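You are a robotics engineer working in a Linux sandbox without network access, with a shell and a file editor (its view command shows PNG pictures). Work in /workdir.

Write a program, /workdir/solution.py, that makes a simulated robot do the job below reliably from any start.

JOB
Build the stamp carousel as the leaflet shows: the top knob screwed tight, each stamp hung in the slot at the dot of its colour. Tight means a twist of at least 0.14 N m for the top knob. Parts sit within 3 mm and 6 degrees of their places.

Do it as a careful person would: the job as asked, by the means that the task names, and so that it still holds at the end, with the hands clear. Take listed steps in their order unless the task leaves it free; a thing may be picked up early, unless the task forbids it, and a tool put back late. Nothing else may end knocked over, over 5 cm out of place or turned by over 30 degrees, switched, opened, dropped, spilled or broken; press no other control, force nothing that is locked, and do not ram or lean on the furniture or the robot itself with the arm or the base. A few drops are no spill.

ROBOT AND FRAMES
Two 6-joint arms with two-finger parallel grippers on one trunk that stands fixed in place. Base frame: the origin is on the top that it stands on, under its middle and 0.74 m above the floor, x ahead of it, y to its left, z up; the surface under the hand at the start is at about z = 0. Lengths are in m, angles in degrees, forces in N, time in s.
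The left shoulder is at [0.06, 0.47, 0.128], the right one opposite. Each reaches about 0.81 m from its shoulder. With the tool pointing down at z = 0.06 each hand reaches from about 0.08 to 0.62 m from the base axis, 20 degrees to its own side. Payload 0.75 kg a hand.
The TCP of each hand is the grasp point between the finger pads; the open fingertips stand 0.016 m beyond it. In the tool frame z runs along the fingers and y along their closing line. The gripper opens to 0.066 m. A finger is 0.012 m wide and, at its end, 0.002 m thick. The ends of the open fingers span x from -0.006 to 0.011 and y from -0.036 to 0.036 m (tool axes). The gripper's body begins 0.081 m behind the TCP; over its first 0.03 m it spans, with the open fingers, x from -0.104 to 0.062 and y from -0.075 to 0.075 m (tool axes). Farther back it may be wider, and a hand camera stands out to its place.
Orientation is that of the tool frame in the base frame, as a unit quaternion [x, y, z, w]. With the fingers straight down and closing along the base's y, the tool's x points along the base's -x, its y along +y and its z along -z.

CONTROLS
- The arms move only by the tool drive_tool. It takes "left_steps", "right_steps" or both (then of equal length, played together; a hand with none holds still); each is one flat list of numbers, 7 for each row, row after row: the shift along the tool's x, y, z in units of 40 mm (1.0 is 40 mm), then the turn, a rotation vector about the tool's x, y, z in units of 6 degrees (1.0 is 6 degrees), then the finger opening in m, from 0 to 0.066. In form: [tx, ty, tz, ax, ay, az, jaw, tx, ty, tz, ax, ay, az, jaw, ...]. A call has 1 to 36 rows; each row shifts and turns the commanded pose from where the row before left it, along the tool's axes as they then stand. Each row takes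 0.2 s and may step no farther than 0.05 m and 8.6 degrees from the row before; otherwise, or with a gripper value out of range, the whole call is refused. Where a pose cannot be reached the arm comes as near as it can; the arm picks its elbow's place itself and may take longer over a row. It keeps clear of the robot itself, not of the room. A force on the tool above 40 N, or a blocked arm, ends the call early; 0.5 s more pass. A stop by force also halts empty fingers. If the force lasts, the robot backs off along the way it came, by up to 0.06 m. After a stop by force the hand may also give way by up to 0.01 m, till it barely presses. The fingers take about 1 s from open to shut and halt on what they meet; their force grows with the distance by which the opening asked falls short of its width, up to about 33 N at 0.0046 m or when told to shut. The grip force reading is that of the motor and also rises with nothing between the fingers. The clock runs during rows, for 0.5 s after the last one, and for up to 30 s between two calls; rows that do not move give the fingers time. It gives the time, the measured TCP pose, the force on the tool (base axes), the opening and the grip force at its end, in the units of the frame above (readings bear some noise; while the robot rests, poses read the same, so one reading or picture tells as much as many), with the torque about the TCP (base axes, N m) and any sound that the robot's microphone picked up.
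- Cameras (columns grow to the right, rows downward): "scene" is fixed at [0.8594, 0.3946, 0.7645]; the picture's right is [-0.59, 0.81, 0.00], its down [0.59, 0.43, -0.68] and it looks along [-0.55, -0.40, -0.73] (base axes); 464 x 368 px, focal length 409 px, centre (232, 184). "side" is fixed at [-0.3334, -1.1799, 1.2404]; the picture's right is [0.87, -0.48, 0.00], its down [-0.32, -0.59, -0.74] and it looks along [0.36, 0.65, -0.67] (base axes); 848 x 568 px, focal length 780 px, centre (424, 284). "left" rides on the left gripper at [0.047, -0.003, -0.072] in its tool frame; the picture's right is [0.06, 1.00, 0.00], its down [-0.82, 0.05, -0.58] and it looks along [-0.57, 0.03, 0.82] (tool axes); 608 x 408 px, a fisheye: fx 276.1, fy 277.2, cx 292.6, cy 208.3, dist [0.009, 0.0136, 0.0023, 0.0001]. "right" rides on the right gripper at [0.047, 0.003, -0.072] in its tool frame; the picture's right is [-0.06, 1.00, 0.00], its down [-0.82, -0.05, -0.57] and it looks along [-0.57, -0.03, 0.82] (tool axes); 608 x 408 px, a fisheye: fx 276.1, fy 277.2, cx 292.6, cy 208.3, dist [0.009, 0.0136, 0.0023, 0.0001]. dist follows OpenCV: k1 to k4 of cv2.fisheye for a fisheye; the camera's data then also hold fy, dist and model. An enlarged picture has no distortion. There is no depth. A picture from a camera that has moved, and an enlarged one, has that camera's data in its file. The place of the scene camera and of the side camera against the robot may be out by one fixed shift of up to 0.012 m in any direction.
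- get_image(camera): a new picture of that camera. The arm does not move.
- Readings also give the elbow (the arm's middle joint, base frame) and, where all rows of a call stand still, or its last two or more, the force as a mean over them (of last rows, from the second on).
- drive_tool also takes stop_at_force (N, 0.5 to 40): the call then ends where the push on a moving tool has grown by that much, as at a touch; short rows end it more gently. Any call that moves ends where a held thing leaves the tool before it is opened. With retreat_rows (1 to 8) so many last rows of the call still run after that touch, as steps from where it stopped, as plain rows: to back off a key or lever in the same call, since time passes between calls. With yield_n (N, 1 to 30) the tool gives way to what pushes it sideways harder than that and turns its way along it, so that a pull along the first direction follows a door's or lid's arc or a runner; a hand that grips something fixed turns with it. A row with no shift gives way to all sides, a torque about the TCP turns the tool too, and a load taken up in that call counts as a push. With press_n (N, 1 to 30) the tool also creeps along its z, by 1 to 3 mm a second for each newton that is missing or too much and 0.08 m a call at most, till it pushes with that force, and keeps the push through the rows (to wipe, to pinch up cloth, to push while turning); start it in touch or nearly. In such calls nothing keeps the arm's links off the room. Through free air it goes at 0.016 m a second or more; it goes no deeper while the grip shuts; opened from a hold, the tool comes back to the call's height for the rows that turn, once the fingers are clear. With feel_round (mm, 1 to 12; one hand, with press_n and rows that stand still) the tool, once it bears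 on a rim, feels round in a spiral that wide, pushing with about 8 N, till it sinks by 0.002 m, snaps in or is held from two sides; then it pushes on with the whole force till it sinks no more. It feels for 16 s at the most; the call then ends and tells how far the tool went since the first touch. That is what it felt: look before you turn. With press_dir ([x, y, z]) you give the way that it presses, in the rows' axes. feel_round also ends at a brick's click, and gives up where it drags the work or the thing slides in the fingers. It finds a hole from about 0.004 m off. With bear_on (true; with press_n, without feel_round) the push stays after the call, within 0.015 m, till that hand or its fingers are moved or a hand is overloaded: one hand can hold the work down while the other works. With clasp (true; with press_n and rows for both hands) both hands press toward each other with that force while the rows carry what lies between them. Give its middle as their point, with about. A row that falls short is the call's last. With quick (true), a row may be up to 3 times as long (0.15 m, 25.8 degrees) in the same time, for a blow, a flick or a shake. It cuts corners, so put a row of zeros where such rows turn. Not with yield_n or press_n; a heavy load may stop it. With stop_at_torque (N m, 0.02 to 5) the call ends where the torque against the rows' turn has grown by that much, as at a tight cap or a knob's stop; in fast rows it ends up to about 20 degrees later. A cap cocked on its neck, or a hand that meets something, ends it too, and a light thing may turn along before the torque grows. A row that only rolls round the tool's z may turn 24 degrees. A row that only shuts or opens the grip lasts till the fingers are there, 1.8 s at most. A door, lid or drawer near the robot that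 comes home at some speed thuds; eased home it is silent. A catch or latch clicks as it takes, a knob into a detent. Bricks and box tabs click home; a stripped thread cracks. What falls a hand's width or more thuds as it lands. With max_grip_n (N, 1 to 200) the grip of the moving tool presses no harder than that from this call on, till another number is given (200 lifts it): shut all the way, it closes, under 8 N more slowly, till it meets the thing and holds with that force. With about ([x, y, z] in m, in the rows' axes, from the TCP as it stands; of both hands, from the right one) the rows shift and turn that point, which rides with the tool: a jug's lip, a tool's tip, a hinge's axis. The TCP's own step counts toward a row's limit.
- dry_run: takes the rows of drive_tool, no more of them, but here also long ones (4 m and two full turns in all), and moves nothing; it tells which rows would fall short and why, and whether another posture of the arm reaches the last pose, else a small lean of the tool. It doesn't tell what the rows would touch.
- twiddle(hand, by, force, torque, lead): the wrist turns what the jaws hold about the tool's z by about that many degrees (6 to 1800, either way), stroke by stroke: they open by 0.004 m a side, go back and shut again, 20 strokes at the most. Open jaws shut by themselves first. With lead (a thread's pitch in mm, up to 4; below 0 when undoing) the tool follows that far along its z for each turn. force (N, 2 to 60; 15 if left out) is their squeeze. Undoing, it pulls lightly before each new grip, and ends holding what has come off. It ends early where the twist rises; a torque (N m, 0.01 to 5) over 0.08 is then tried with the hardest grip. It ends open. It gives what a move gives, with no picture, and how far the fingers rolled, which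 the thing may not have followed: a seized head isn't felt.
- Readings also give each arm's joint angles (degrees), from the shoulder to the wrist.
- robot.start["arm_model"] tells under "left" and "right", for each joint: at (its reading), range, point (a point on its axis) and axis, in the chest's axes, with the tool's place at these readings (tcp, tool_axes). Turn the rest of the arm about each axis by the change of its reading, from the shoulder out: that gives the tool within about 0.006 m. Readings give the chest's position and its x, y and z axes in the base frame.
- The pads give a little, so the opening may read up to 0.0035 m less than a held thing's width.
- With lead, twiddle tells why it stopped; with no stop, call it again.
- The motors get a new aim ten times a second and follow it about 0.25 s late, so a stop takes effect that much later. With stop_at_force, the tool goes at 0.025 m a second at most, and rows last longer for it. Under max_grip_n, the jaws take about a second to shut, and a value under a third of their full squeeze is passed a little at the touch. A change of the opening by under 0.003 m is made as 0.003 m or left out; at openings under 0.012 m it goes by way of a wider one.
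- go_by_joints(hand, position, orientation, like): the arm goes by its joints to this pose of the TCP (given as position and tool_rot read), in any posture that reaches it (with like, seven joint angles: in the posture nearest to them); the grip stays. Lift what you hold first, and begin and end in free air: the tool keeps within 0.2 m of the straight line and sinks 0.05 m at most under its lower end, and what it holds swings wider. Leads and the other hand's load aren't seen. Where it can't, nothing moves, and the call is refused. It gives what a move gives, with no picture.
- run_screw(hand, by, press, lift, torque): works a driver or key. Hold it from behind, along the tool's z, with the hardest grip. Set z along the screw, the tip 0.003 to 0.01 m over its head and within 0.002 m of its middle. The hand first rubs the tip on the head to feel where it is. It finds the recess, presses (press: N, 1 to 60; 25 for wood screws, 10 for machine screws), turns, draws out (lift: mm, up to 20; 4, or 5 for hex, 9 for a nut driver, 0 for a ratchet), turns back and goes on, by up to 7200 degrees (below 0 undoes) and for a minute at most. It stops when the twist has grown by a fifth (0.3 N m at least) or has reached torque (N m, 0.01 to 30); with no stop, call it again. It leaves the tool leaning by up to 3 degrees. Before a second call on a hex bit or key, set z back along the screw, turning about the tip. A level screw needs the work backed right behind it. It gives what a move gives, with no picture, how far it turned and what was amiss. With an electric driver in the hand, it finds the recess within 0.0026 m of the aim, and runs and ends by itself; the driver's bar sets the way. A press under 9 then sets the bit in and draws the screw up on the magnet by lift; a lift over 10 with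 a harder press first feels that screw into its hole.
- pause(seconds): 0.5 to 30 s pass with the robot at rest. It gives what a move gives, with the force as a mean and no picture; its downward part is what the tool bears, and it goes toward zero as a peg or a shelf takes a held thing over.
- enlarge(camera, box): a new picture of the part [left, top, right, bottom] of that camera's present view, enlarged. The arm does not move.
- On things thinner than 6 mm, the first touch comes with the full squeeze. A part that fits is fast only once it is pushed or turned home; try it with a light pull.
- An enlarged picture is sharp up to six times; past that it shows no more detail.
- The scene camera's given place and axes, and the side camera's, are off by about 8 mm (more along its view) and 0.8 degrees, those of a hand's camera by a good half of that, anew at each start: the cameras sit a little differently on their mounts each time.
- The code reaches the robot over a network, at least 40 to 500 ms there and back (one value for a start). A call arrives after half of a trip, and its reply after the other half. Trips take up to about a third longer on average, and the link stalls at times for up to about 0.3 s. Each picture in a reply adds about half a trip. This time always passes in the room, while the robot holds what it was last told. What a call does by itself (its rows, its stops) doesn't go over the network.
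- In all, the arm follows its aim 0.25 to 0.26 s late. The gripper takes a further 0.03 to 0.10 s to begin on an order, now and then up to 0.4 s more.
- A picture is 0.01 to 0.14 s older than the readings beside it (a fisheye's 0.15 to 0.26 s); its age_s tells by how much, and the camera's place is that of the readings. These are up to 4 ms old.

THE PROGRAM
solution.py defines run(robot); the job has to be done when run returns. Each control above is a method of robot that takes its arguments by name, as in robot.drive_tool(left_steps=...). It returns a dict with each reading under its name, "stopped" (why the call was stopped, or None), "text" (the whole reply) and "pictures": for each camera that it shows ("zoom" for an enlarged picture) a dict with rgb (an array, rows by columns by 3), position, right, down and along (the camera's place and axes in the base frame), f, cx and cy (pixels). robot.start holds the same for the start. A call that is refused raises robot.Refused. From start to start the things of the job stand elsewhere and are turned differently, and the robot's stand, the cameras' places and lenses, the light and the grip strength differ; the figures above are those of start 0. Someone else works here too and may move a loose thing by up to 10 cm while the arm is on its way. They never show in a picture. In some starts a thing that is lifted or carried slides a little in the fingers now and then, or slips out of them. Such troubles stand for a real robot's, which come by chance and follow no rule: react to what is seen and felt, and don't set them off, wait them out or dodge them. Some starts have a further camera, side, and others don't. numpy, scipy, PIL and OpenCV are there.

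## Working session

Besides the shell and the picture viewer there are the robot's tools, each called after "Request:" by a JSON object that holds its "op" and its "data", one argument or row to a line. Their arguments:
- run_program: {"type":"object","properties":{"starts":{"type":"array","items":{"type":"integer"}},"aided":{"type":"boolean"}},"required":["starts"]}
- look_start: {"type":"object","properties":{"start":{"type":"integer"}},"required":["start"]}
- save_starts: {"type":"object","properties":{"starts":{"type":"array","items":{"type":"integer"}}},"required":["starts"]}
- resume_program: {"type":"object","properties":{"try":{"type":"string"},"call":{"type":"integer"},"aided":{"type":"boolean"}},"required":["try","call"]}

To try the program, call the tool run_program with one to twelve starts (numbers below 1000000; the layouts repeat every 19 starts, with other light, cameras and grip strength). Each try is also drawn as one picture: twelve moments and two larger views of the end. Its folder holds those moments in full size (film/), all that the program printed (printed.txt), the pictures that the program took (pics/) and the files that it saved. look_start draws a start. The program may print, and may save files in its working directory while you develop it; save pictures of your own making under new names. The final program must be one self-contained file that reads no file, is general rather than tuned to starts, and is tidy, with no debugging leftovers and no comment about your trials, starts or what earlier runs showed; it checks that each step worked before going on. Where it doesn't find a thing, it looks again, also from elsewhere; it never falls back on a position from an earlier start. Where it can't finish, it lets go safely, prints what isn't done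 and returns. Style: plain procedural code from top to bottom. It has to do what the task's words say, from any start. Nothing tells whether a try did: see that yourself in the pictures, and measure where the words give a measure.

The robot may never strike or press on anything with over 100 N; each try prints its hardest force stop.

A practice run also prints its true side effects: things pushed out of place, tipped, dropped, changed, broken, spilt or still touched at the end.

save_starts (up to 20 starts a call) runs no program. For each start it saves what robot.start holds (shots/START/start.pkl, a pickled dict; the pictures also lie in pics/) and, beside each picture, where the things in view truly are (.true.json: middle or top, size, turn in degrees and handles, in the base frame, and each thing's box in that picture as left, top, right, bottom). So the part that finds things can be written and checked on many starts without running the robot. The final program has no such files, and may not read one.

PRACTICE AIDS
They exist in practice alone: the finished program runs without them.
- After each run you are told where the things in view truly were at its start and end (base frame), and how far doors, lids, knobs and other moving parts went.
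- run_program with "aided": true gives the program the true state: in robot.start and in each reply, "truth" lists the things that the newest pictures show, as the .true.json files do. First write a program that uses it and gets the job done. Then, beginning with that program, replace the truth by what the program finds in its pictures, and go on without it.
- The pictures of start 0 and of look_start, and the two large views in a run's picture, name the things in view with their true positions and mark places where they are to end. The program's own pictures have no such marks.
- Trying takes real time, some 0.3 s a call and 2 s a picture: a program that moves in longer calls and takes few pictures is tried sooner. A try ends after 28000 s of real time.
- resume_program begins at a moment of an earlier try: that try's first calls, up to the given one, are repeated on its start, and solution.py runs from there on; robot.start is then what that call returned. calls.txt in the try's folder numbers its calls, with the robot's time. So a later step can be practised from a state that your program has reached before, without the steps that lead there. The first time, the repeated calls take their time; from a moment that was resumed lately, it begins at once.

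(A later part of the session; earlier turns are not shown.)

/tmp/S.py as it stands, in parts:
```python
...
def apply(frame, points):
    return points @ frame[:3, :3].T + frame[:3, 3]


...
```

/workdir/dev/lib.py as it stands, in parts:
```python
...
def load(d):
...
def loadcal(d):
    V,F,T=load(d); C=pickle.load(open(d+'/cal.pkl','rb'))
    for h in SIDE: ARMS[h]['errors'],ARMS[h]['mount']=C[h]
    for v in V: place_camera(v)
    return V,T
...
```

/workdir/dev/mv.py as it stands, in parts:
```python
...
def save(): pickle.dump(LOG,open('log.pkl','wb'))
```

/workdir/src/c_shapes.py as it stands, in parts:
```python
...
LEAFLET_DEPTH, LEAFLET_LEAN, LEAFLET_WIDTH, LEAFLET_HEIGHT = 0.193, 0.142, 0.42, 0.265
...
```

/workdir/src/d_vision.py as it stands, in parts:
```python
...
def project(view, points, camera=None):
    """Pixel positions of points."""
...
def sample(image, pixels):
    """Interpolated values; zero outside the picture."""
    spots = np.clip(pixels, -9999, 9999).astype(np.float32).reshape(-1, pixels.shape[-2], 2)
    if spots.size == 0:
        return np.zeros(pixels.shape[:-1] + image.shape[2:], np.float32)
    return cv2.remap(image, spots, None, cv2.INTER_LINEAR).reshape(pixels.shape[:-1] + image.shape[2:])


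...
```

```bash
cd /workdir && cat src/e_find.py src/f_calib.py src/g_room.py
```

```text
# ---------------------------------------------------------------- finding things

CELL, LAYER = 0.002, 0.006
TABLE_AREA = np.array([(0.04, -0.62), (0.72, 0.62)])
SEARCH_ORDER = ('leaflet', *BOARDS, 'foot', 'plate', 'dish', 'knob', 'collar', 'blue', 'green', 'purple', 'red', 'yellow',
                'orange', 'white', 'bearing', 'brown', 'column')


def plan_of(views, area):
    """A map of the area that is filled in, layer by layer, from the views."""
    x, y = (np.arange(low, high, CELL) for low, high in np.transpose(area))
    return dict(views=views, cells=np.dstack(np.meshgrid(x, y)), layers={}, paints={})


def layer_of(plan, index):
    """Edge directions and tints at one height. Only what is at this height agrees between the views."""
    if index not in plan['layers']:
        rows, columns = plan['cells'].shape[:2]
        sparse = cv2.resize(plan['cells'], (columns // 4, rows // 4), interpolation=cv2.INTER_LINEAR)
        points = np.dstack([sparse, np.full(sparse.shape[:2], index * LAYER)])
        total, weights = 0, 0.02
        for view in plan['views']:
            sight = view['camera'][:3, 3] - points
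            steepness = (unit(sight)[..., 2] ** 2 * 0.3 / np.linalg.norm(sight, axis=2)) ** 2
            spots = cv2.resize(np.dstack([project(view, points), steepness]).astype(np.float32), (columns, rows))
            weight = (sample(view['clear'], spots[..., :2]) * spots[..., 2])[..., None]
            total = total + weight * np.dstack([grain(sample(view['lab'], spots[..., :2]), 0.7, 1.2),
                                                tints(view, spots[..., :2])])
            weights = weights + weight
        plan['layers'][index] = cv2.GaussianBlur(total / weights, (0, 0), 0.8)
    return plan['layers'][index]


def stances(name):
    """The ways in which a thing can rest, as poses over the origin."""
    def spun(frame, step, end, start=0):
        return [turn(EZ * angle * DEG) @ frame for angle in np.arange(start, end, step)]

    if name == 'leaflet':
        return spun(pose(), 2, 31, -30)
    if name in BOARDS:
        return spun(pose(), 3, 46, -45)
    if name == 'foot':
        return [pose()]
    rest = pose(EZ * BOARD_TOP / 2)
    if name == 'plate':
        return spun(rest, 5, 45)
    radius, height = SECTIONS[kind(name)].max(0)
    result = [rest]
    if name in ('knob', 'dish'):
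        result.append(rest @ pose(EZ * height) @ turn(EX * np.pi))
    if name not in ('bearing', 'dish'):
        slope = 4 * DEG if name in STAMPS else 0
        lying = pose(EZ * (radius + 2 * MM)) @ turn(EY * (np.pi / 2 + slope)) @ pose(-EZ * height / 2)
        result += spun(lying, 12, 180 if name in ('column', 'collar') else 360)
    return result


def gathered(image, points, values):
    """For each cell, the sum over the points around it of the image times the point's value."""
    cells = np.round(points[:, :2] / CELL).astype(int)
    half = np.abs(cells).max()
    kernel = np.zeros((2 * half + 1, 2 * half + 1), np.float32)
    np.add.at(kernel, (cells[:, 1] + half, cells[:, 0] + half), values)
    return cv2.filter2D(image.astype(np.float32), -1, kernel, borderType=cv2.BORDER_CONSTANT)


def likeness(plan, name, stance):
    """For each cell, how well the map matches the thing resting there."""
    points, tangents = outline(name, apply(inverse(stance), np.array([0.01, 0.0, 1.0])), CELL / 2)
    points, tangents = apply(stance, points), tangents @ stance[:3, :3].T
    flat = np.abs(tangents[:, 2]) < 0.5
    points, values = points[flat], doubled(unit(np.cross(tangents[flat], EZ))) / flat.sum()
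    layers = np.round(points[:, 2] / LAYER).astype(int)
    score = sum(gathered(layer_of(plan, index)[..., c], points[layers == index], values[layers == index, c])
                for index in np.unique(layers) for c in (0, 1))
    if name in PAINTS:
        points = apply(stance, patch(name))
        index = round(points[:, 2].mean() / LAYER)
        if (name, index) not in plan['paints']:
            plan['paints'][name, index] = paint_match(name, layer_of(plan, index)[..., 2:])
        score *= 0.2 + 0.8 * gathered(plan['paints'][name, index], points, 1 / len(points))
    return score


def candidates(plan, name, count):
    """The most likely poses of a thing, the best first."""
    ways = stances(name)
    scores = np.array([likeness(plan, name, stance) for stance in ways])
    best, result = scores.max(0), []
    for _ in range(count):
        row, column = np.unravel_index(best.argmax(), best.shape)
        result.append(pose((*plan['cells'][row, column], 0)) @ ways[scores[:, row, column].argmax()])
        cv2.circle(best, (int(column), int(row)), 7, -1, -1)
    return result


def best_views(views, name, frame):
    """The few views that show most of the thing, and from nearest."""
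    merits = [shown_edges(view, name, frame)[3] / np.linalg.norm(view['camera'][:3, 3] - frame[:3, 3]) ** 3
              for view in views]
    return [views[i] for i in np.argsort(merits)[::-1][:5] if merits[i] > 0.25 * max(merits)]


def off_board(point):
    """How far a point lies outside the nearest board's border, seen from above; negative on a board."""
    gaps = [outside(*(np.abs(apply(inverse(WORLD[name]), point)[:2]) - BOARDS[name])) for name in BOARDS if name in WORLD]
    return min(gaps, default=1.0)


def resting(name, frame, support):
    """The nearest pose in which a thing rests on a level support."""
    radius, height = SECTIONS[kind(name)].max(0)
    centre, axis = middle(name, frame), frame[:3, 2]
    if abs(axis[2]) >= 0.5:
        rise, level_axis = height / 2, EZ * np.sign(axis[2])
    elif name in STAMPS:
        rise, level_axis = 0.0135, unit(unit(axis * [1, 1, 0]) - 0.07 * EZ)
    else:
        rise, level_axis = radius, unit(axis * [1, 1, 0])
    return pose((*centre[:2], support + rise)) @ turn(np.cross(axis, level_axis)) @ pose(rotation=frame[:3, :3]) \
        @ pose(-EZ * height / 2)


def variants(name, frame):
    """Poses to start a fit from, each with the spreads of its place and its tilt."""
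    radius, height = SECTIONS[kind(name)].max(0)
    lying, gap = abs(frame[2, 2]) < 0.5, off_board(middle(name, frame))
    frames = [frame]
    if name in ('dish', 'knob') and not lying:
        frames.append(frame @ pose(EZ * height) @ turn(EX * np.pi))
    if gap < -6 * MM or gap > 4 * MM + max(radius, lying * height / 2):
        return [(resting(name, resting(name, f, 0), BOARD_TOP * (gap < 0)), (20, 20, 1.5), (0.7, 0.7, 10)) for f in frames]
    if name in ('bearing', 'dish', 'knob') and not lying:
        centre = pose(middle(name, frame))
        frames += [centre @ turn(lean) @ inverse(centre) @ resting(name, f, BOARD_TOP / 2)
                   for f in frames for lean in [np.zeros(3), *ring(20 * DEG, 0, 5)[0]]]
    return [(f, (20, 20, 4), 10) for f in frames]


def hole_darkness(frame, views):
    """How much darker the mouth of a bore at the frame's origin looks than the face around it."""
    shades = [tints(view, project(view, apply(frame, np.vstack([ring(1.5 * MM, 0, 8)[0], ring(6.7 * MM, 0, 8)[0]]))))
              for view in views]
    return np.median([np.median(shade[8:]) - np.median(shade[:8]) for shade in shades])


def refine(name, guess, views, reach):
    """The best fit of a resting thing that is within about reach (mm) of the guess, and its quality."""
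    reaches = [r for r in (8, 5, 3, 2, 1.2, 0.7) if r <= reach]
    if name not in STACK + STAMPS:
        frame = fit(name, guess, views, (20, 20, 0.5), (0.2, 0.2, 5), reaches)
        return quality(name, frame, views), frame
    frames = [fit(name, start, views, shift, tilt, reaches) for start, shift, tilt in variants(name, guess)]
    if name == 'knob' and abs(guess[2, 2]) >= 0.5:
        boss_up = max((f for f in frames if f[2, 2] < 0), key=lambda f: evidence(name, f, views), default=guess)
        flipped = hole_darkness(boss_up, views) > 0.25
        frames = [f for f in frames if (f[2, 2] < 0) == flipped] or frames
    frame = max(frames, key=lambda frame: evidence(name, frame, views))
    return quality(name, frame, views), frame


def find(plan, name):
    """The pose of a thing in the mapped area, or None. Places that other things fill are passed over."""
    others = [other for other in WORLD if other != name and other not in BOARDS]
    guesses = [guess for guess in candidates(plan, name, 12)
               if name not in STACK + STAMPS or distances(middle(name, guess)[None], others).min() > 2 * MM]
    fits = [refine(name, guess, best_views(plan['views'], name, guess), 8)
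            for guess in guesses[:3 if name in PAINTS else 6]]
    merit, frame = max(fits, key=lambda pair: pair[0], default=(0, None))
    return frame if merit > 0.3 else None


def find_all(views, names):
    """Enters these things in WORLD, the most striking first, and returns those that were not found."""
    plan = plan_of(views, TABLE_AREA)
    for name in names:
        WORLD.pop(name, None)
    for name in sorted(names, key=SEARCH_ORDER.index):
        frame = find(plan, name)
        if frame is not None:
            WORLD[name] = frame
    return [name for name in names if name not in WORLD]


# ---------------------------------------------------------------- calibrating the arms

ARM_SPREAD = np.r_[np.array([0.5, 0.5, 0.5, 2, 2, 2]) * DEG, np.array([5, 3, 2]) * MM, np.array([0.5, 0.5, 0.2]) * DEG,
                   np.full(3, 0.1) * MM, np.full(3, 0.2) * DEG]
FINGERTIPS = pose((0.004, 0, 0.008))


def sighting(view, name, frame):
    """A thing's pose as one camera sees it, with a matrix that scales an error of it by how surely it is seen."""
    match = match_edges(view, name, frame, 1.5 * MM)
    trust = 0.1 * match['weight'] / (match['blur'] ** 2 + match['gap'] ** 2)
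    spread = np.linalg.inv(match['slope'].T @ (match['slope'] * trust[:, None]) + np.eye(6))
    spread += np.diag(np.r_[np.full(3, 0.2 * MM), np.full(3, 0.1 * DEG)] ** 2)
    return dict(view=view, name=name, seen=inverse(view['camera']) @ frame,
                scale=np.linalg.inv(np.linalg.cholesky(spread)))


def adjust(sightings, landmarks):
    """Fits the errors of both arms to the sightings. A sighting that disagrees with the rest counts little.

    landmarks holds a pose and its spread for each name. Returns the sightings that agree."""
    hands, names = list(ARMS), list(landmarks)
    views = {id(s['view']): s['view'] for s in sightings}
    spread = np.concatenate([ARM_SPREAD] * len(hands) + [landmarks[name][1] for name in names])

    def unpack(x):
        arms, things = np.split(x * spread, [len(ARM_SPREAD) * len(hands)])
        arms = dict(zip(hands, arms.reshape(len(hands), -1)))
        mounts = {hand: nudge(FINGERTIPS, arms[hand][12:]) @ inverse(FINGERTIPS) @ ARMS[hand]['mount'] for hand in hands}
        return arms, mounts, {name: nudge(landmarks[name][0], step) for name, step in zip(names, things.reshape(-1, 6))}

    def misses(x):
        arms, mounts, frames = unpack(x)
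        cameras = {key: true_tool(view['hand'], view['q'], arms[view['hand']]) @ mounts[view['hand']]
                   for key, view in views.items()}
        return np.array([s['scale'] @ difference(frames[s['name']], cameras[id(s['view'])] @ s['seen'])
                         for s in sightings])

    x = np.zeros(len(spread))
    for k, hand in enumerate(hands):
        x[k * len(ARM_SPREAD):][:12] = ARMS[hand]['errors'] / ARM_SPREAD[:12]
    for tolerance in (100, 30, 10, 5, 3, 3):
        miss = misses(x)
        slope = np.stack([(misses(x + 1e-4 * e) - miss).ravel() / 1e-4 for e in np.eye(len(x))], 1)
        step = np.zeros(len(x))
        for _ in range(10):
            left = ((miss + (slope @ step).reshape(-1, 6)) ** 2).sum(1)
            trust = np.repeat(1 / (1 + left / tolerance ** 2), 6)
            step = -np.linalg.solve(slope.T @ (slope * trust[:, None]) + np.eye(len(x)),
                                    slope.T @ (trust * miss.ravel()) + x)
        x += step
    agreeing = [s for s, miss in zip(sightings, misses(x)) if np.linalg.norm(miss) < 8]
    arms, mounts, _ = unpack(x)
    for hand in hands:
        ARMS[hand].update(errors=arms[hand][:12], mount=mounts[hand])
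    return agreeing


def level(frame, height):
    """The upright pose at this height that is nearest to the frame."""
    return pose((*frame[:2, 3], height)) @ turn(EZ * np.arctan2(frame[1, 0], frame[0, 0]))


def calibrate_roughly(views):
    """Calibrates on the large things, which each picture shows well enough by itself."""
    found = {name: [] for name in ('foot', 'plate', *BOARDS)}
    for view in views:
        plan = plan_of([view], TABLE_AREA)
        for name in found:
            for guess in candidates(plan, name, 2):
                frame = fit(name, guess, [view], 20, (4, 4, 10), (12, 8, 6, 4, 3, 2, 2))
                support, share = edge_support(view, name, frame)
                if support > 0.72 and share > 0.5:
                    found[name].append((view, frame))
                    break
    sightings, landmarks = [], {}
    for name, seen in found.items():
        if seen:
            places = np.array([frame[:2, 3] for _, frame in seen])
            near = np.linalg.norm(places[:, None] - places, axis=2) < 0.06
            chief = near.sum(1).argmax()
            home = level(seen[chief][1], BOARD_TOP if name == 'plate' else 0)
            height = 3 if name == 'plate' else 0.3
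            landmarks[name] = home, np.r_[np.array([50, 50, height]) * MM, np.array([0.1, 0.1, 20]) * DEG]
            for (view, frame), keep in zip(seen, near[chief]):
                if keep:
                    slots = np.round(difference(frame, home)[5] / (45 * DEG)) if name == 'plate' else 0
                    sightings.append(sighting(view, name, frame @ turn(EZ * slots * 45 * DEG)))
    agreeing = adjust(sightings, landmarks) if sightings else []
    for view in views:
        place_camera(view)
    return agreeing, landmarks


def calibrate_finely(views, large):
    """Adds every small thing in WORLD to the sightings of the large ones and calibrates again."""
    sightings, landmarks = large
    for name in STAMPS + ('bearing', 'collar', 'dish', 'knob'):
        if name in WORLD:
            frame = WORLD[name]
            _, shift, tilt = variants(name, frame)[0]
            landmarks[name] = frame, np.r_[np.array(shift) * MM, np.broadcast_to(tilt, 3) * DEG]
            for view in views:
                if np.linalg.norm(view['camera'][:3, 3] - frame[:3, 3]) < 0.55:
                    seen = fit(name, frame, [view], 5, 2, (3, 2, 1.2))
                    support, share = edge_support(view, name, seen)
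                    if support > 0.55 and share > 0.9:
                        sightings.append(sighting(view, name, seen))
    adjust(sightings, landmarks)
    for view in views:
        place_camera(view)


# ---------------------------------------------------------------- room to move

WORLD = {}

# Cylinders (radius, bottom, top) in mm that enclose each thing.
HULLS = {name: np.array(parts) * MM for name, parts in {
    'foot': [(60, 0, 13), (40, 0, 16), (15, 0, 18), (4, 0, 167)], 'column': [(11, 0, 60)], 'bearing': [(16, 0, 10)],
    'plate': [(80, 0, 5), (13, 0, 24)], 'collar': [(10, 0, 20)], 'dish': [(27, 0, 16), (8, 0, 20)],
    'knob': [(9, 0, 6), (15, 6, 22)], 'stamp': [(15, 0, 16), (4.5, 0, 64), (12, 44, 64)]}.items()}


def outside(*excesses):
    """Signed distance from a shape that is bounded in several directions at right angles."""
    excesses = np.array(excesses)
    return np.linalg.norm(np.maximum(excesses, 0), axis=0) + np.minimum(excesses.max(0), 0)


def distances(points, names):
    """How far each point is from the nearest of these things."""
    result = np.ones(len(points))
    for name in names:
        x, y, z = apply(inverse(WORLD[name]), points).T
        if name in BOARDS:
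            gaps = [outside(np.abs(x) - BOARDS[name][0], np.abs(y) - BOARDS[name][1], z - BOARD_TOP)]
        elif name == 'leaflet':
            before = (z * LEAFLET_LEAN - (x + LEAFLET_DEPTH / 2) * LEAFLET_HEIGHT) / np.hypot(LEAFLET_LEAN, LEAFLET_HEIGHT)
            gaps = [outside(np.max([before, z - LEAFLET_HEIGHT, x - LEAFLET_DEPTH / 2], axis=0),
                            np.abs(y) - LEAFLET_WIDTH / 2) - 6 * MM]
        else:
            gaps = [outside(np.hypot(x, y) - radius, np.maximum(bottom - z, z - top))
                    for radius, bottom, top in HULLS[kind(name)]]
        result = np.min([result] + gaps, axis=0)
    return result


def hand_spheres(width):
    """Middles (tool frame) and radii of spheres that cover the fingers, the gripper's body and its camera."""
    sections = np.array([(16, -1, 9, 0, 2), (-15, -13, 15, 3, 16), (-55, -23, 18, 9, 33), (-80, -25, 20, 9, 40)])
    spheres = []
    for z in (16, 10, 3, -5, -15, -27, -40, -55, -70):
        x_low, x_high, y_in, y_out = (np.interp(-z, -sections[:, 0], column) for column in sections.T[1:])
        spheres += [(x, side * (y + width / 2 / MM), z, 0) for x in np.linspace(x_low, x_high, 3)
                    for y in (y_in, y_out) for side in (1, -1)]
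    spheres += [(x, y, z, 10) for x in np.linspace(-94, 52, 9) for y in np.linspace(-65, 65, 8) for z in (-91, -115)
                if z == -91 or abs(y) > 60 or x < -90 or x > 50]
    spheres += [(47, 0, -76, 16), (0, 0, -150, 55), (0, 0, -200, 45)]
    return np.array(spheres) * MM


def load_spheres(name, held):
    points = np.vstack([ring(radius, height, 8 if radius < 0.03 else 24)[0] for radius, bottom, top in HULLS[kind(name)]
                        for height in np.linspace(bottom, top, 2 + int((top - bottom) / 0.025))])
    return np.column_stack([apply(held, points), np.zeros(len(points))])


def fixed_distances(points):
    """Distances from the table, the trunk and the arms' stands."""
    gaps = [points[:, 2], np.hypot(points[:, 0], points[:, 1]) - 0.062]
    for hand in SIDE:
        away = np.linalg.norm(points[:, :2] - shoulder(hand)[:2], axis=1)
        gaps += [outside(away - 0.105, points[:, 2] - 0.025), outside(away - 0.075, points[:, 2] - 0.18)]
    return np.min(gaps, axis=0)


def room(hand, q, spheres, names):
    """The least gap between the arm, at these readings, and the table, the robot and the named things."""
    tool = true_tool(hand, q)
    forearm = apply(links(hand, q)[1], np.outer([0.1, 0.17, 0.24], EX))
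    points, radii = np.vstack([apply(tool, spheres[:, :3]), forearm]), np.r_[spheres[:, 3], np.full(3, 0.045)]
    near = [name for name in names if name == 'leaflet' or np.linalg.norm(WORLD[name][:2, 3] - tool[:2, 3]) < 0.3]
    return (np.minimum(distances(points, near), fixed_distances(points)) - radii).min()


def carried_spheres(hand):
    arm = ARMS[hand]
    spheres = hand_spheres(max(arm['jaw'], arm['width']))
    return np.vstack([spheres, load_spheres(arm['load'], arm['held'])]) if arm['load'] else spheres


def raised(hand, tool, height):
    """The tool pose lifted to at least this height, drawn in toward the shoulder if need be."""
    inward = unit((shoulder(hand) - tool[:3, 3]) * [1, 1, 0])
    for drawn in (0, 0.03, 0.06, 0.1, 0.15, -0.05, -0.1):
        result = pose(EZ * max(0, height - tool[2, 3]) + drawn * inward) @ tool
        if joints_for(hand, result) is not None:
            return result
    return tool


def route(hand, goal):
    """Joint angles along a way to the goal that keeps clear of everything, or None."""
    start, spheres = tool_now(hand), carried_spheres(hand)
    names = [name for name in WORLD if name != ARMS[hand]['load']]
    if joints_for(hand, goal) is None:
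        return None
    ends = [(tool[:3, 3], room(hand, q, spheres, names))
            for tool, q in ((start, ARMS[hand]['q']), (goal, joints_for(hand, goal)))]

    def clear(q):
        here = true_tool(hand, q)[:3, 3]
        wanted = min(0.02, *(gap - 2 * MM + 0.1 * np.linalg.norm(here - end) for end, gap in ends))
        return room(hand, q, spheres, names) >= wanted

    for height in (0, 0.14, 0.2, 0.25, 0.3, 0.35):
        first, second = raised(hand, start, height), raised(hand, goal, height)
        q_first = ARMS[hand]['q'] if first is start or np.allclose(first, start) else joints_for(hand, first)
        legs = [[] if np.allclose(first, start) else straight_path(hand, start, first),
                swing_path(hand, q_first, joints_for(hand, second)),
                [] if np.allclose(second, goal) else straight_path(hand, second, goal)]
        if all(leg is not None for leg in legs):
            path = sum(legs, [])
            if all(clear(a + f * (b - a)) for a, b in zip(path, path[1:]) for f in (0.5, 1)):
                return path
    return None


def travel(robot, hand, goal):
    path = route(hand, goal)
    if path is None:
        raise Trouble('there is no free way for the %s hand' % hand)
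    if follow(robot, hand, path, learn=False)['stopped']:
        synchronise(robot, hand)
        raise Trouble('the %s hand met something on its way' % hand)


def slide(robot, hand, goal, stride=0.012):
    """Moves slowly along a straight line and returns by how much the tool falls short."""
    path = straight_path(hand, tool_now(hand), goal, stride)
    if path is None:
        raise Trouble('the %s hand does not reach that far' % hand)
    follow(robot, hand, path)
    return difference(tool_now(hand), goal)


def set_jaw(robot, hand, opening, **options):
    ARMS[hand]['jaw'] = opening
    return send(robot, hand, [ARMS[hand]['aim']] * 3, **options)


def strain(q):
    """A cost for postures near the ends of the joints' ranges or with a stretched arm."""
    return (np.maximum(0, np.r_[45 * DEG - q[2], q[2] - 150 * DEG, abs(q[3]) - 45 * DEG, 30 * DEG - q[4],
                                q[4] - 112 * DEG, abs(q[5]) - 120 * DEG] / (25 * DEG)) ** 2).sum() + 0.05 * abs(q[5])
```

```bash
cd /workdir && cat src/h_hands.py src/i_survey.py probe/hooks.py probe/p1.py dev/lib.py t27.py
```

```text
# ---------------------------------------------------------------- taking and setting down

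# Where the pads take each thing: height on its axis, radius there, and how far the fingertips reach past (mm).
GRIPS = {name: np.array(grip) * MM for name, grip in {
    'foot': (135, 4, 8), 'column': (53, 11, 6), 'bearing': (6, 16, 4), 'plate': (14, 13, 6), 'collar': (11, 10, 6),
    'dish': (10, 27, 6), 'knob': (13, 15, 6), 'stamp': (54, 12, 6)}.items()}
STAND_OFF = 0.06


def hold(name, lean):
    """The thing's pose in the tool's frame when the fingers come at it leaning by this much from its axis."""
    height, _, depth = GRIPS[kind(name)]
    return pose((0.0038, 0, 0.016 - depth)) @ turn(-EY * (np.pi + lean)) @ pose(-EZ * height)


def opening_for(name):
    return min(OPEN, 2 * GRIPS[kind(name)][1] + 0.018)


def best_pose(hand, name, frame, held, shifts, least=1.5 * MM):
    """The easiest tool pose that holds the thing at the frame, in any spin about its axis, and its cost.

    The tool must also be able to back off, and to take the thing along each of the shifts."""
    spheres, names = hand_spheres(opening_for(name)), [other for other in WORLD if other != name]
    options = []
    for spin in np.arange(0, 360, 15) * DEG + np.arctan2(frame[2, 1], frame[2, 0]):
        tool = frame @ turn(EZ * spin) @ inverse(held)
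        stops = [tool, tool @ pose(-EZ * STAND_OFF / 2), tool @ pose(-EZ * STAND_OFF)] + [pose(s) @ tool for s in shifts]
        qs = [joints_for(hand, stop) for stop in stops] if abs(tool[2, 1]) < 0.5 and tool[2, 2] < -0.3 else [None]
        if all(q is not None for q in qs):
            options.append((max(strain(q) for q in qs) + 8 * tool[2, 1] ** 2, tool, qs))
    best = np.inf, None
    for cost, tool, qs in sorted(options, key=lambda option: option[0]):
        if cost < best[0] and min(room(hand, q, spheres, names) for q in qs) > least:
            best = cost, tool
    return best


# ---------------------------------------------------------------- looking round

# Tool x, y (toward the arm's own side), z, yaw and pitch for a look over one half of the table.
LOOKOUTS = ((0.17, 0.09, 0.31, -20, 0), (0.24, 0.17, 0.25, -55, 0), (0.31, 0.22, 0.31, -95, 0), (0.34, 0.33, 0.31, -90, 20),
            (0.36, 0.30, 0.31, -165, 20), (0.24, 0.34, 0.31, 0, 20), (0.32, 0.20, 0.31, 70, 15))


def lookout(hand, x, y, z, yaw, pitch):
    return pointing_down((x, y * SIDE[hand], z), yaw * SIDE[hand] * DEG, pitch * DEG)


def park(robot, hand):
    goal = lookout(hand, 0.27, 0.43, 0.31, -20, 0)
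    if np.linalg.norm(difference(tool_now(hand), goal)[:3]) > 0.03:
        travel(robot, hand, goal)


def raise_hands(robot):
    for hand in SIDE:
        set_up_arm(robot, hand)
        aim = ARMS[hand]['aim']
        inward = unit((shoulder(hand) - aim[:3, 3]) * [1, 1, 0])
        send(robot, hand, [pose(EZ * max(0, 0.3 - aim[2, 3]) + 0.1 * inward) @ aim])
        synchronise(robot, hand)
    for hand in SIDE:
        park(robot, hand)


def look_round(robot, hand, lookouts=LOOKOUTS):
    views = []
    for spot in lookouts:
        travel(robot, hand, lookout(hand, *spot))
        views.append(look(robot, hand))
    park(robot, hand)
    return views


def survey(robot):
    """Calibrates both arms and finds everything on the table."""
    views = []
    for hand in SIDE:
        own = look_round(robot, hand)
        calibrate_mount(hand, own)
        for view in own:
            place_camera(view)
        learn_table_colour(hand, own)
        views += own
    large = calibrate_roughly(views)
    missing = find_all(views, SEARCH_ORDER)
    calibrate_finely(views, large)
    for name in WORLD:
        WORLD[name] = refine(name, WORLD[name], best_views(views, name, WORLD[name]), 3)[1]
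    return missing


import pickle, time
DBG=dict(views=[],n=0,truth=None)
_mv=make_view
def make_view(hand,picture):
    v=_mv(hand,picture); a=ARMS[hand]
    DBG['views'].append(dict(hand=hand,pic=picture,arm={k:(x.copy() if hasattr(x,'copy') else x) for k,x in a.items()},world=dict(WORLD),call=DBG['n']))
    return v
class Spy:
    def __init__(s,r): s.r=r; s.start=r.start; s.Refused=r.Refused
    def __getattr__(s,k):
        def f(**kw):
            DBG['n']+=1; out=getattr(s.r,k)(**kw); DBG['last']=out
            if out.get('truth'): DBG['truth']=out['truth']
            return out
        return f
def dump(): pickle.dump(DBG['views'],open('views.pkl','wb'))
def fmt(v,n=1): return '['+' '.join(f'{x:.{n}f}' for x in v)+']'
def d6(d): return fmt(d[:3]/MM)+fmt(d[3:]/DEG)
def tru(word): return [(t['centre'],t['tilt'],t['yaw']) for t in DBG['truth'] or [] if word in t['name']]
def force(h): r=DBG['last']; return fmt(r[h+'_wrist_force'])+f" w{r[h+'_gripper_width']*1e3:.1f} g{r[h+'_finger_force']:.0f}"
def settle(robot,h,goal,tag,n=3,tol=.3):
    for i in range(n):
        e=slide(robot,h,goal); print('  ',tag,DBG['n'],d6(e),force(h))
        if np.linalg.norm(e[:2])<tol*MM and abs(e[2])<1*MM: break
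def pick(robot,h,name,leans):
    cost,tool,held=min(((*best_pose(h,name,WORLD[name],hold(name,l*DEG),[EZ*.02]),hold(name,l*DEG)) for l in leans),key=lambda o:o[0])
    print(name,'cost',cost,fmt(joints_for(h,tool)/DEG,0))
    ARMS[h]['jaw']=opening_for(name)
    travel(robot,h,tool@pose(-EZ*STAND_OFF))
    v=look(robot,h) if name in('foot',) else look_closely(robot,h,middle(name,WORLD[name]),max(SECTIONS[kind(name)].max(0)*[1,.6])*1.4+.008 if name!='plate' else .1)
    qu,f=refine(name,WORLD[name],[v],8); print('  closeup q %.2f'%qu,d6(difference(WORLD[name],f)))
    tool=f@inverse(WORLD[name])@tool; WORLD[name]=f
    settle(robot,h,tool@pose(-EZ*.025),'mid',1); settle(robot,h,tool,'grasp',2,1)
    set_jaw(robot,h,0.0); print('  shut',force(h),d6(difference(tool_now(h),tool)))
    ARMS[h].update(load=name,held=inverse(tool_now(h))@f)
    settle(robot,h,pose(EZ*.02)@tool,'lift',1); robot.pause(seconds=1); print('  lifted',force(h))
    inhand(robot,h)
def inhand(robot,h):
    a=ARMS[h]; name=a['load']; g=tool_now(h)@a['held']
    v=look(robot,h) if name in('foot','plate') else look_closely(robot,h,middle(name,g),max(SECTIONS[kind(name)].max(0)*[1,.6])*1.3)
    tool=true_tool(h,v['q']); g=tool@a['held']; f=fit(name,g,[v],2,3,(3,2,1.2,.7,.5))
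    print('  inhand q %.2f'%quality(name,f,[v]),d6(difference(a['held'],inverse(tool)@f)),tru(name),fmt(middle(name,f)/MM)); a['held']=inverse(tool)@f
def release(robot,h):
    a=ARMS[h]; name=a['load']; WORLD[name]=tool_now(h)@a['held']; set_jaw(robot,h,opening_for(name)); a['load']=None
    slide(robot,h,tool_now(h)@pose(-EZ*STAND_OFF),.03)
def mount(robot,h,name,seat):
    a=ARMS[h]; foot=WORLD['foot']; top=pose((*foot[:2,3],ROD_TIP))
    held=a['held']; stack={n:WORLD.pop(n) for n in ['foot']}
    cost,tool=best_pose(h,name,top,held,[EZ*.03,EZ*max(seat-ROD_TIP,-.07)]); WORLD.update(stack); print('mount',name,cost,fmt(joints_for(h,tool)/DEG,0))
    away=-unit(tool[:3,0]*[1,1,0])*(SECTIONS[name][:,0].max()+.015 if name!='plate' else .1)
    travel(robot,h,pose(EZ*.03+away)@tool); settle(robot,h,pose(EZ*.018+away)@tool,'aside',1)
    inhand(robot,h)
    v=without_load(look(robot,h)); qu,f=refine('foot',foot,[v],8); print('  foot q %.2f'%qu,d6(difference(foot,f)))
    if qu>.5: foot=f
    v=without_load(look_closely(robot,h,apply(foot,EZ*.16),.02)); f=fit('tip',foot,[v],(3,3,.3),.01,(2,1.2,.7,.4,.3)); print('  tip q %.2f'%quality('tip',f,[v]),d6(difference(foot,f)))
    WORLD['foot']=f; cur=tool@a['held']; want=level(cur,ROD_TIP); want[:2,3]=f[:2,3]; tool=want@inverse(a['held'])
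    settle(robot,h,pose(EZ*.016)@tool,'over',1); settle(robot,h,pose(EZ*.008)@tool,'over',1); settle(robot,h,pose(EZ*.003)@tool,'over',3)
    look(robot,h)
    low=max(seat-ROD_TIP+.001,ROD_TIP-.077-tool[2,3])
    for z in (-.004,-.012,low/2,low):
        if z>=low: settle(robot,h,pose(EZ*z)@tool,'down%.0f'%(z/MM),1)
    look(robot,h); print('  before release',tru(name),tru('foot'))
    release(robot,h); look(robot,h); print('  after',tru(name),tru('foot'),DBG['last']['text'][-100:] if 'sound' in DBG['last']['text'] else '')
    WORLD[name]=level(want,seat)
def run(robot):
    robot=Spy(robot)
    try:
        raise_hands(robot); print('missing',survey(robot))
        pickle.dump((ARMS,WORLD),open('state.pkl','wb'))
        h='right'; pick(robot,h,'foot',(0,20,-20,35,-35))
        dest=pose((.235,-.0,0)); cost,tool=best_pose(h,'foot',dest,ARMS[h]['held'],[EZ*.02]); print(cost)
        travel(robot,h,pose(EZ*.025)@tool); inhand(robot,h); settle(robot,h,pose(EZ*.008)@tool,'down',1); settle(robot,h,tool,'down',1); release(robot,h)
        qu,f=refine('foot',level(WORLD['foot'],0),[look(robot,h)],8); print('foot',qu,d6(difference(WORLD['foot'],f)),tru('foot')); WORLD['foot']=f; park(robot,h)
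        h='left'
        for name,seat in (('column',.018),('bearing',.078),('plate',.088),('collar',.112)):
            pick(robot,h,name,(0,)); mount(robot,h,name,seat)
    finally: dump()
import sys,pickle,glob,time,importlib,types
import numpy as np, cv2
sys.path.insert(0,'/workdir')
from mont import mont
np.set_printoptions(precision=2,suppress=True,linewidth=200)
src=''.join(open(f).read() for f in sorted(glob.glob('/workdir/src/*.py')))
open('/tmp/S.py','w').write(src); sys.path.insert(0,'/tmp')
import S
from S import *
def load(d):
    L=pickle.load(open(d+'/log.pkl','rb')); ARMS.clear(); views=[]; fingers={}; truth={}
    for l in L:
        h=l['hand']
        if h not in ARMS: ARMS[h]=dict(errors=np.zeros(12),given_mount=l['given'],mount=l['given'],load=None)
        ARMS[h].update(q=l['q'],width=l['w']); v=make_view(h,l['pic']); v['truth']=l['truth']
        for t in l['truth'] or []: truth[t['name']+(str(t['centre']) if t['name']=='round stamp' else '')]=t
        if l['kind']=='fingers': fingers[h]=v
        else: views.append(v)
    return views,fingers,list(truth.values())
def draw(view,items,scale=1,mask=False,gain=1.3):
    im=np.clip(view['rgb']*gain,0,255).astype(np.uint8)
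    if mask: im[view['clear']<.5,0]=110
    im=cv2.resize(im,None,fx=scale,fy=scale,interpolation=cv2.INTER_CUBIC)
    for name,frame in items:
        for u in shown_edges(view,name,frame)[1]:
            cv2.circle(im,tuple(int(round(v*16)) for v in (u+.5)*scale-.5),10,(255,0,255),-1,cv2.LINE_AA,4)
    return im
def loadcal(d):
    V,F,T=load(d); C=pickle.load(open(d+'/cal.pkl','rb'))
    for h in SIDE: ARMS[h]['errors'],ARMS[h]['mount']=C[h]
    for v in V: place_camera(v)
    return V,T
def kindof(t): return {'round stamp':'stamp','carousel parts board':'parts board','stamp board':'stamp board'}.get(t['name'],t['name'].split()[-1])
def trueframe(t):
    k=kindof(t); R=Rotation.from_euler('xz',[t['tilt'],t['yaw']],degrees=True).as_matrix()
    if k in BOARDS or k=='leaflet': return pose((*t['centre'][:2],0))@turn(EZ*(t['yaw']+90)*DEG)
    return pose(t['centre'],R)@pose(-EZ*t['size'][2]/2)
def crop(view,name,frame,half=30,scale=4,plain=False):
    u=np.clip(project(view,middle(name,frame)[None])[0].astype(int),half,np.array(view['rgb'].shape[1::-1])-half)
    return draw(view,[] if plain else [(name,frame)],scale)[(u[1]-half)*scale:(u[1]+half)*scale,(u[0]-half)*scale:(u[0]+half)*scale]
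from dev.lib import *
for d in sorted(glob.glob('runs/009*'+(sys.argv[1:]+[''])[0])):
    V,F,T=load(d); t0=time.time(); WORLD.clear()
    for h in SIDE: calibrate_mount(h,[v for v in V if v['hand']==h])
    for v in V: place_camera(v)
    for h in SIDE: learn_table_colour(h,[v for v in V if v['hand']==h])
    large=calibrate_roughly(V); E0={h:ARMS[h]['errors'] for h in SIDE}; M0={h:ARMS[h]['mount'] for h in SIDE}; t1=time.time()
    miss=find_all(V,SEARCH_ORDER); t2=time.time()
    def err():
        P=[];Q=[];tl=[]
        for n in ('foot',)+STACK+STAMPS:
            c=middle(n,WORLD[n]); t=min((t for t in T if kindof(t)==kind(n)),key=lambda t:np.linalg.norm(c-t['centre'])); P.append(c);Q.append(t['centre']); tl.append(abs(np.degrees(np.arccos(WORLD[n][2,2]))-t['tilt']))
        P,Q=np.array(P),np.array(Q); r=least_squares(lambda x:(apply(nudge(np.eye(4),np.r_[x[:2],0,0,0,x[2]]),P)-Q).ravel()/MM,np.zeros(3),loss='soft_l1').fun.reshape(-1,3)
        names=('foot',)+STACK+STAMPS
        return f"med {np.median(abs(r),0)} "+' '.join(f"{n}{np.round(e)}{a:.0f}" for n,e,a in zip(names,r,tl) if np.linalg.norm(e)>2.5 or a>3)
    e1=err(); calibrate_finely(V,large)
    for n in WORLD: WORLD[n]=refine(n,WORLD[n],best_views(V,n,WORLD[n]),3)[1]
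    print(d[-2:],miss,e1,'->',err(),round(t1-t0),round(t2-t1),round(time.time()-t2))
    for h in SIDE: e=ARMS[h]['errors']-E0[h]; print('     ',e[:6]/DEG,e[6:9]/MM,e[9:]/DEG,difference(M0[h],ARMS[h]['mount'])[3:]/DEG)
    pickle.dump(dict(WORLD),open(d+'/world.pkl','wb')); pickle.dump({h:(ARMS[h]['errors'],ARMS[h]['mount']) for h in SIDE},open(d+'/cal.pkl','wb'))
```

```bash
cd /workdir && ls runs/010_start22 runs/010_start22/pics runs/010_start22/film | head -70; cat runs/010_start22/printed.txt; ls pics start0/pics; tail -30 runs/010_start22/calls.txt
```

```text
runs/010_start22:
calls.txt
film
film.png
pics
printed.txt
solution.py
state.pkl
views.pkl

runs/010_start22/film:
00_0s.png
01_14s.png
02_19s.png
03_34s.png
04_39s.png
05_53s.png
06_60s.png
07_73s.png
08_112s.png
09_126s.png
10_135s.png
11_147s.png

runs/010_start22/pics:
000_left.json
000_left.png
000_right.json
000_right.png
000_scene.json
000_scene.png
000_side.json
000_side.png
010_left.json
010_left.png
012_left.json
012_left.png
015_left.json
015_left.png
017_left.json
017_left.png
020_left.json
020_left.png
024_left.json
024_left.png
027_left.json
027_left.png
031_right.json
031_right.png
033_right.json
033_right.png
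036_right.json
036_right.png
038_right.json
038_right.png
041_right.json
041_right.png
045_right.json
045_right.png
048_right.json
048_right.png
052_right.json
052_right.png
059_right.json
059_right.png
061_right.json
061_right.png
067_right.json
067_right.png
071_zoom.json
missing []
foot cost 0.0022732663459825867 [57 32 63 1 68 -3]
  closeup q 0.82 [0.1 -0.1 -0.1][-0.1 0.0 0.0]
   mid 41 [-0.7 1.4 1.0][0.1 0.2 0.1] [-0.1 0.7 3.7] w26.0 g0
   grasp 42 [0.8 -0.4 -0.3][0.1 0.1 -0.3] [1.5 1.2 3.2] w26.0 g0
  shut [-0.1 -0.8 3.9] w8.0 g21 [-0.3 0.1 0.3][0.1 -0.0 -0.3]
   lift 44 [2.7 3.6 9.1][1.6 -1.0 0.2] [-8.3 -13.5 -15.6] w8.0 g21
  lifted [-9.2 -14.2 -15.4] w8.0 g21
  inhand q 0.77 [-3.5 -0.5 1.3][0.1 -1.4 -0.0] [([0.362, 0.006, 0.094], 0, -91.0)] [366.5 6.2 94.8]
0.005916870918867145
  inhand q 0.45 [-1.6 -0.3 0.7][0.2 -1.2 -0.1] [([0.237, -0.003, 0.084], 1, -76.0)] [240.3 -4.6 83.9]
   down 49 [-3.8 2.8 7.5][1.0 -0.2 -0.1] [7.6 15.1 -5.1] w8.0 g21
   down 50 [-4.0 1.9 -0.3][-0.1 -0.0 0.4] [7.9 14.7 -5.4] w8.0 g20
foot 0.8425489669481826 [-0.7 -2.4 -0.1][-1.2 0.5 -0.0] [([0.235, -0.003, 0.083], 0, -75.0)]
column cost 0.002873722462251308 [17 10 108 -4 62 3]
  closeup q 0.77 [-0.4 -0.1 -0.1][0.1 -0.0 -0.0]
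   mid 57 [0.6 -0.5 -1.3][-0.0 0.0 -0.0] [1.0 -1.6 4.1] w40.0 g0
   grasp 58 [-0.5 0.1 0.9][0.1 0.1 0.2] [0.8 -0.2 5.1] w40.0 g0
  shut [1.9 -0.7 4.1] w20.0 g21 [-0.4 0.6 1.0][0.3 0.1 0.1]
   lift 60 [0.2 1.0 0.4][-0.0 0.3 0.0] [-0.4 -1.1 -6.9] w20.0 g21
  lifted [0.9 0.4 -5.9] w20.0 g21
  inhand q 0.77 [-0.5 -0.3 -0.2][-0.3 -0.1 0.0] [([0.418, 0.371, 0.059], 1, 144.0)] [421.8 370.6 59.1]
Traceback (most recent call last):
  File "solution.py", line 1215, in run
    pick(robot,h,name,(0,)); mount(robot,h,name,seat)
                             ~~~~~^^^^^^^^^^^^^^^^^^^
  File "solution.py", line 1188, in mount
    cost,tool=best_pose(h,name,top,held,[EZ*.03,EZ*max(seat-ROD_TIP,-.07)]); WORLD.update(stack); print('mount',name,cost,fmt(joints_for(h,tool)/DEG,0))
                                                                                                                              ~~~~~~~~~~^^^^^^^^
  File "solution.py", line 111, in joints_for
    q = ideal_joints(hand, inverse(stand(errors)) @ tool)
                           ~~~~~~~~~~~~~~~~~~~~~~~^~~~~~
ValueError: matmul: Input operand 1 does not have enough dimensions (has 0, gufunc core with signature (n?,k),(k,m?)->(n?,m?) requires 1)
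pics:
a.png
b.png

start0/pics:
000_left.json
000_left.png
000_right.json
000_right.png
000_scene.json
000_scene.png
000_side.json
000_side.png
33 68.0 s drive_tool
34 69.0 s drive_tool
35 69.1 s get_image
36 73.0 s drive_tool
37 73.1 s get_image
38 77.9 s drive_tool
39 112.3 s drive_tool
40 112.4 s get_image
41 114.5 s drive_tool
42 116.3 s drive_tool
43 117.9 s drive_tool
44 119.5 s drive_tool
45 121.2 s pause
46 121.3 s get_image
47 123.4 s drive_tool
48 123.5 s get_image
49 125.0 s drive_tool
50 126.2 s drive_tool
51 128.5 s drive_tool
52 130.1 s drive_tool
53 130.2 s get_image
54 134.8 s drive_tool
55 137.8 s drive_tool
56 137.9 s enlarge
57 140.1 s drive_tool
58 141.9 s drive_tool
59 143.5 s drive_tool
60 145.1 s drive_tool
61 146.7 s pause
62 146.8 s enlarge
```

View /workdir/start0/pics/000_side.png

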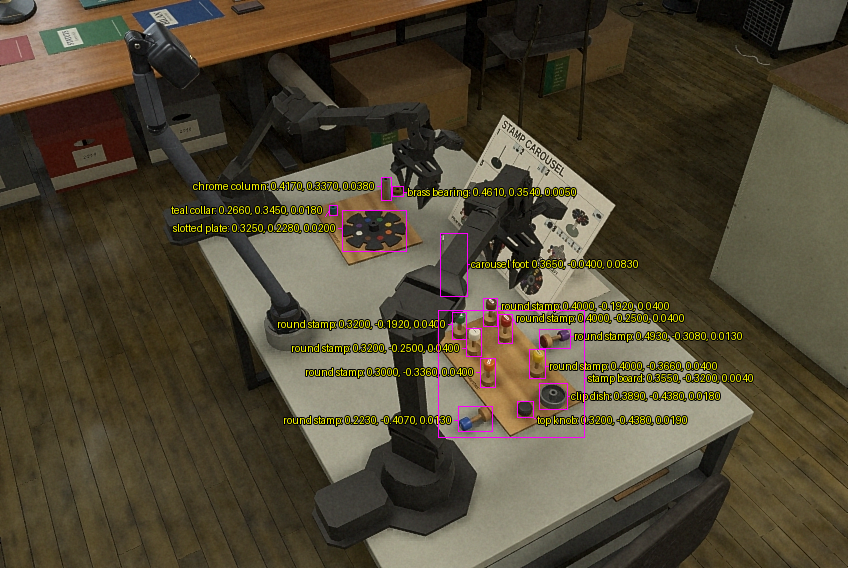

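```bash
cd /workdir && cat mont.py && cat > t30.py <<'E'
from dev.lib import *
ims=[];tops=[]
for d in sorted(glob.glob('runs/009*')):
    V,T=loadcal(d); W=pickle.load(open(d+'/world.pkl','rb'))
    a,u=np.meshgrid(np.linspace(0,1,400),np.linspace(1,0,280))
    P=apply(W['leaflet'],np.dstack([u*LEAFLET_LEAN-LEAFLET_DEPTH/2,(0.5-a)*LEAFLET_WIDTH,u*LEAFLET_HEIGHT]))
    acc=np.zeros(P.shape,np.float32); best=np.zeros(a.shape)
    for v in V:
        px=project(v,P); w=sample(v['clear'],px)/np.linalg.norm(P-v['camera'][:3,3],axis=2); m=w>best
        acc[m]=sample(v['rgb'],px)[m]; best=np.maximum(best,w)
    ims.append(np.clip(acc*1.3,0,255).astype(np.uint8))
    y,x=np.meshgrid(np.linspace(.8,-.8,400),np.linspace(.9,-.22,280)); P=np.dstack([x,y,0*x]); acc=np.zeros(P.shape,np.float32); best=np.zeros(a.shape)
    for v in V:
        px=project(v,P); w=sample(v['clear'],px)/np.linalg.norm(P-v['camera'][:3,3],axis=2); m=w>best
        acc[m]=sample(v['rgb'],px)[m]; best=np.maximum(best,w)
    im=np.clip(acc*1.3,0,255).astype(np.uint8)
    cv2.rectangle(im,(int((.8-.55)/.004),int((.9-.55)/.004)),(int((.8+.55)/.004),int((.9-.1)/.004)),(255,0,255),1)
    tops.append(im)
from PIL import Image
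Image.fromarray(np.vstack([np.hstack(ims[i:i+3]) for i in (0,3)]+[np.hstack(tops[i:i+3]) for i in (0,3)])).save('pics/a.png')
E
python t30.py
```

```text
import sys
from PIL import Image
def mont(files,out,cols=2,w=None):
    ims=[Image.open(f).convert('RGB') if isinstance(f,str) else Image.fromarray(f) for f in files]
    if w: ims=[i.resize((w,int(i.height*w/i.width)),Image.LANCZOS) for i in ims]
    cw=max(i.width for i in ims); ch=max(i.height for i in ims)
    W=Image.new('RGB',(cw*min(cols,len(ims)),ch*((len(ims)+cols-1)//cols)))
    for k,i in enumerate(ims): W.paste(i,((k%cols)*cw,(k//cols)*ch))
    W.save(out)
if __name__=='__main__':
    mont(sys.argv[4:],sys.argv[1],int(sys.argv[2]),int(sys.argv[3]))
```

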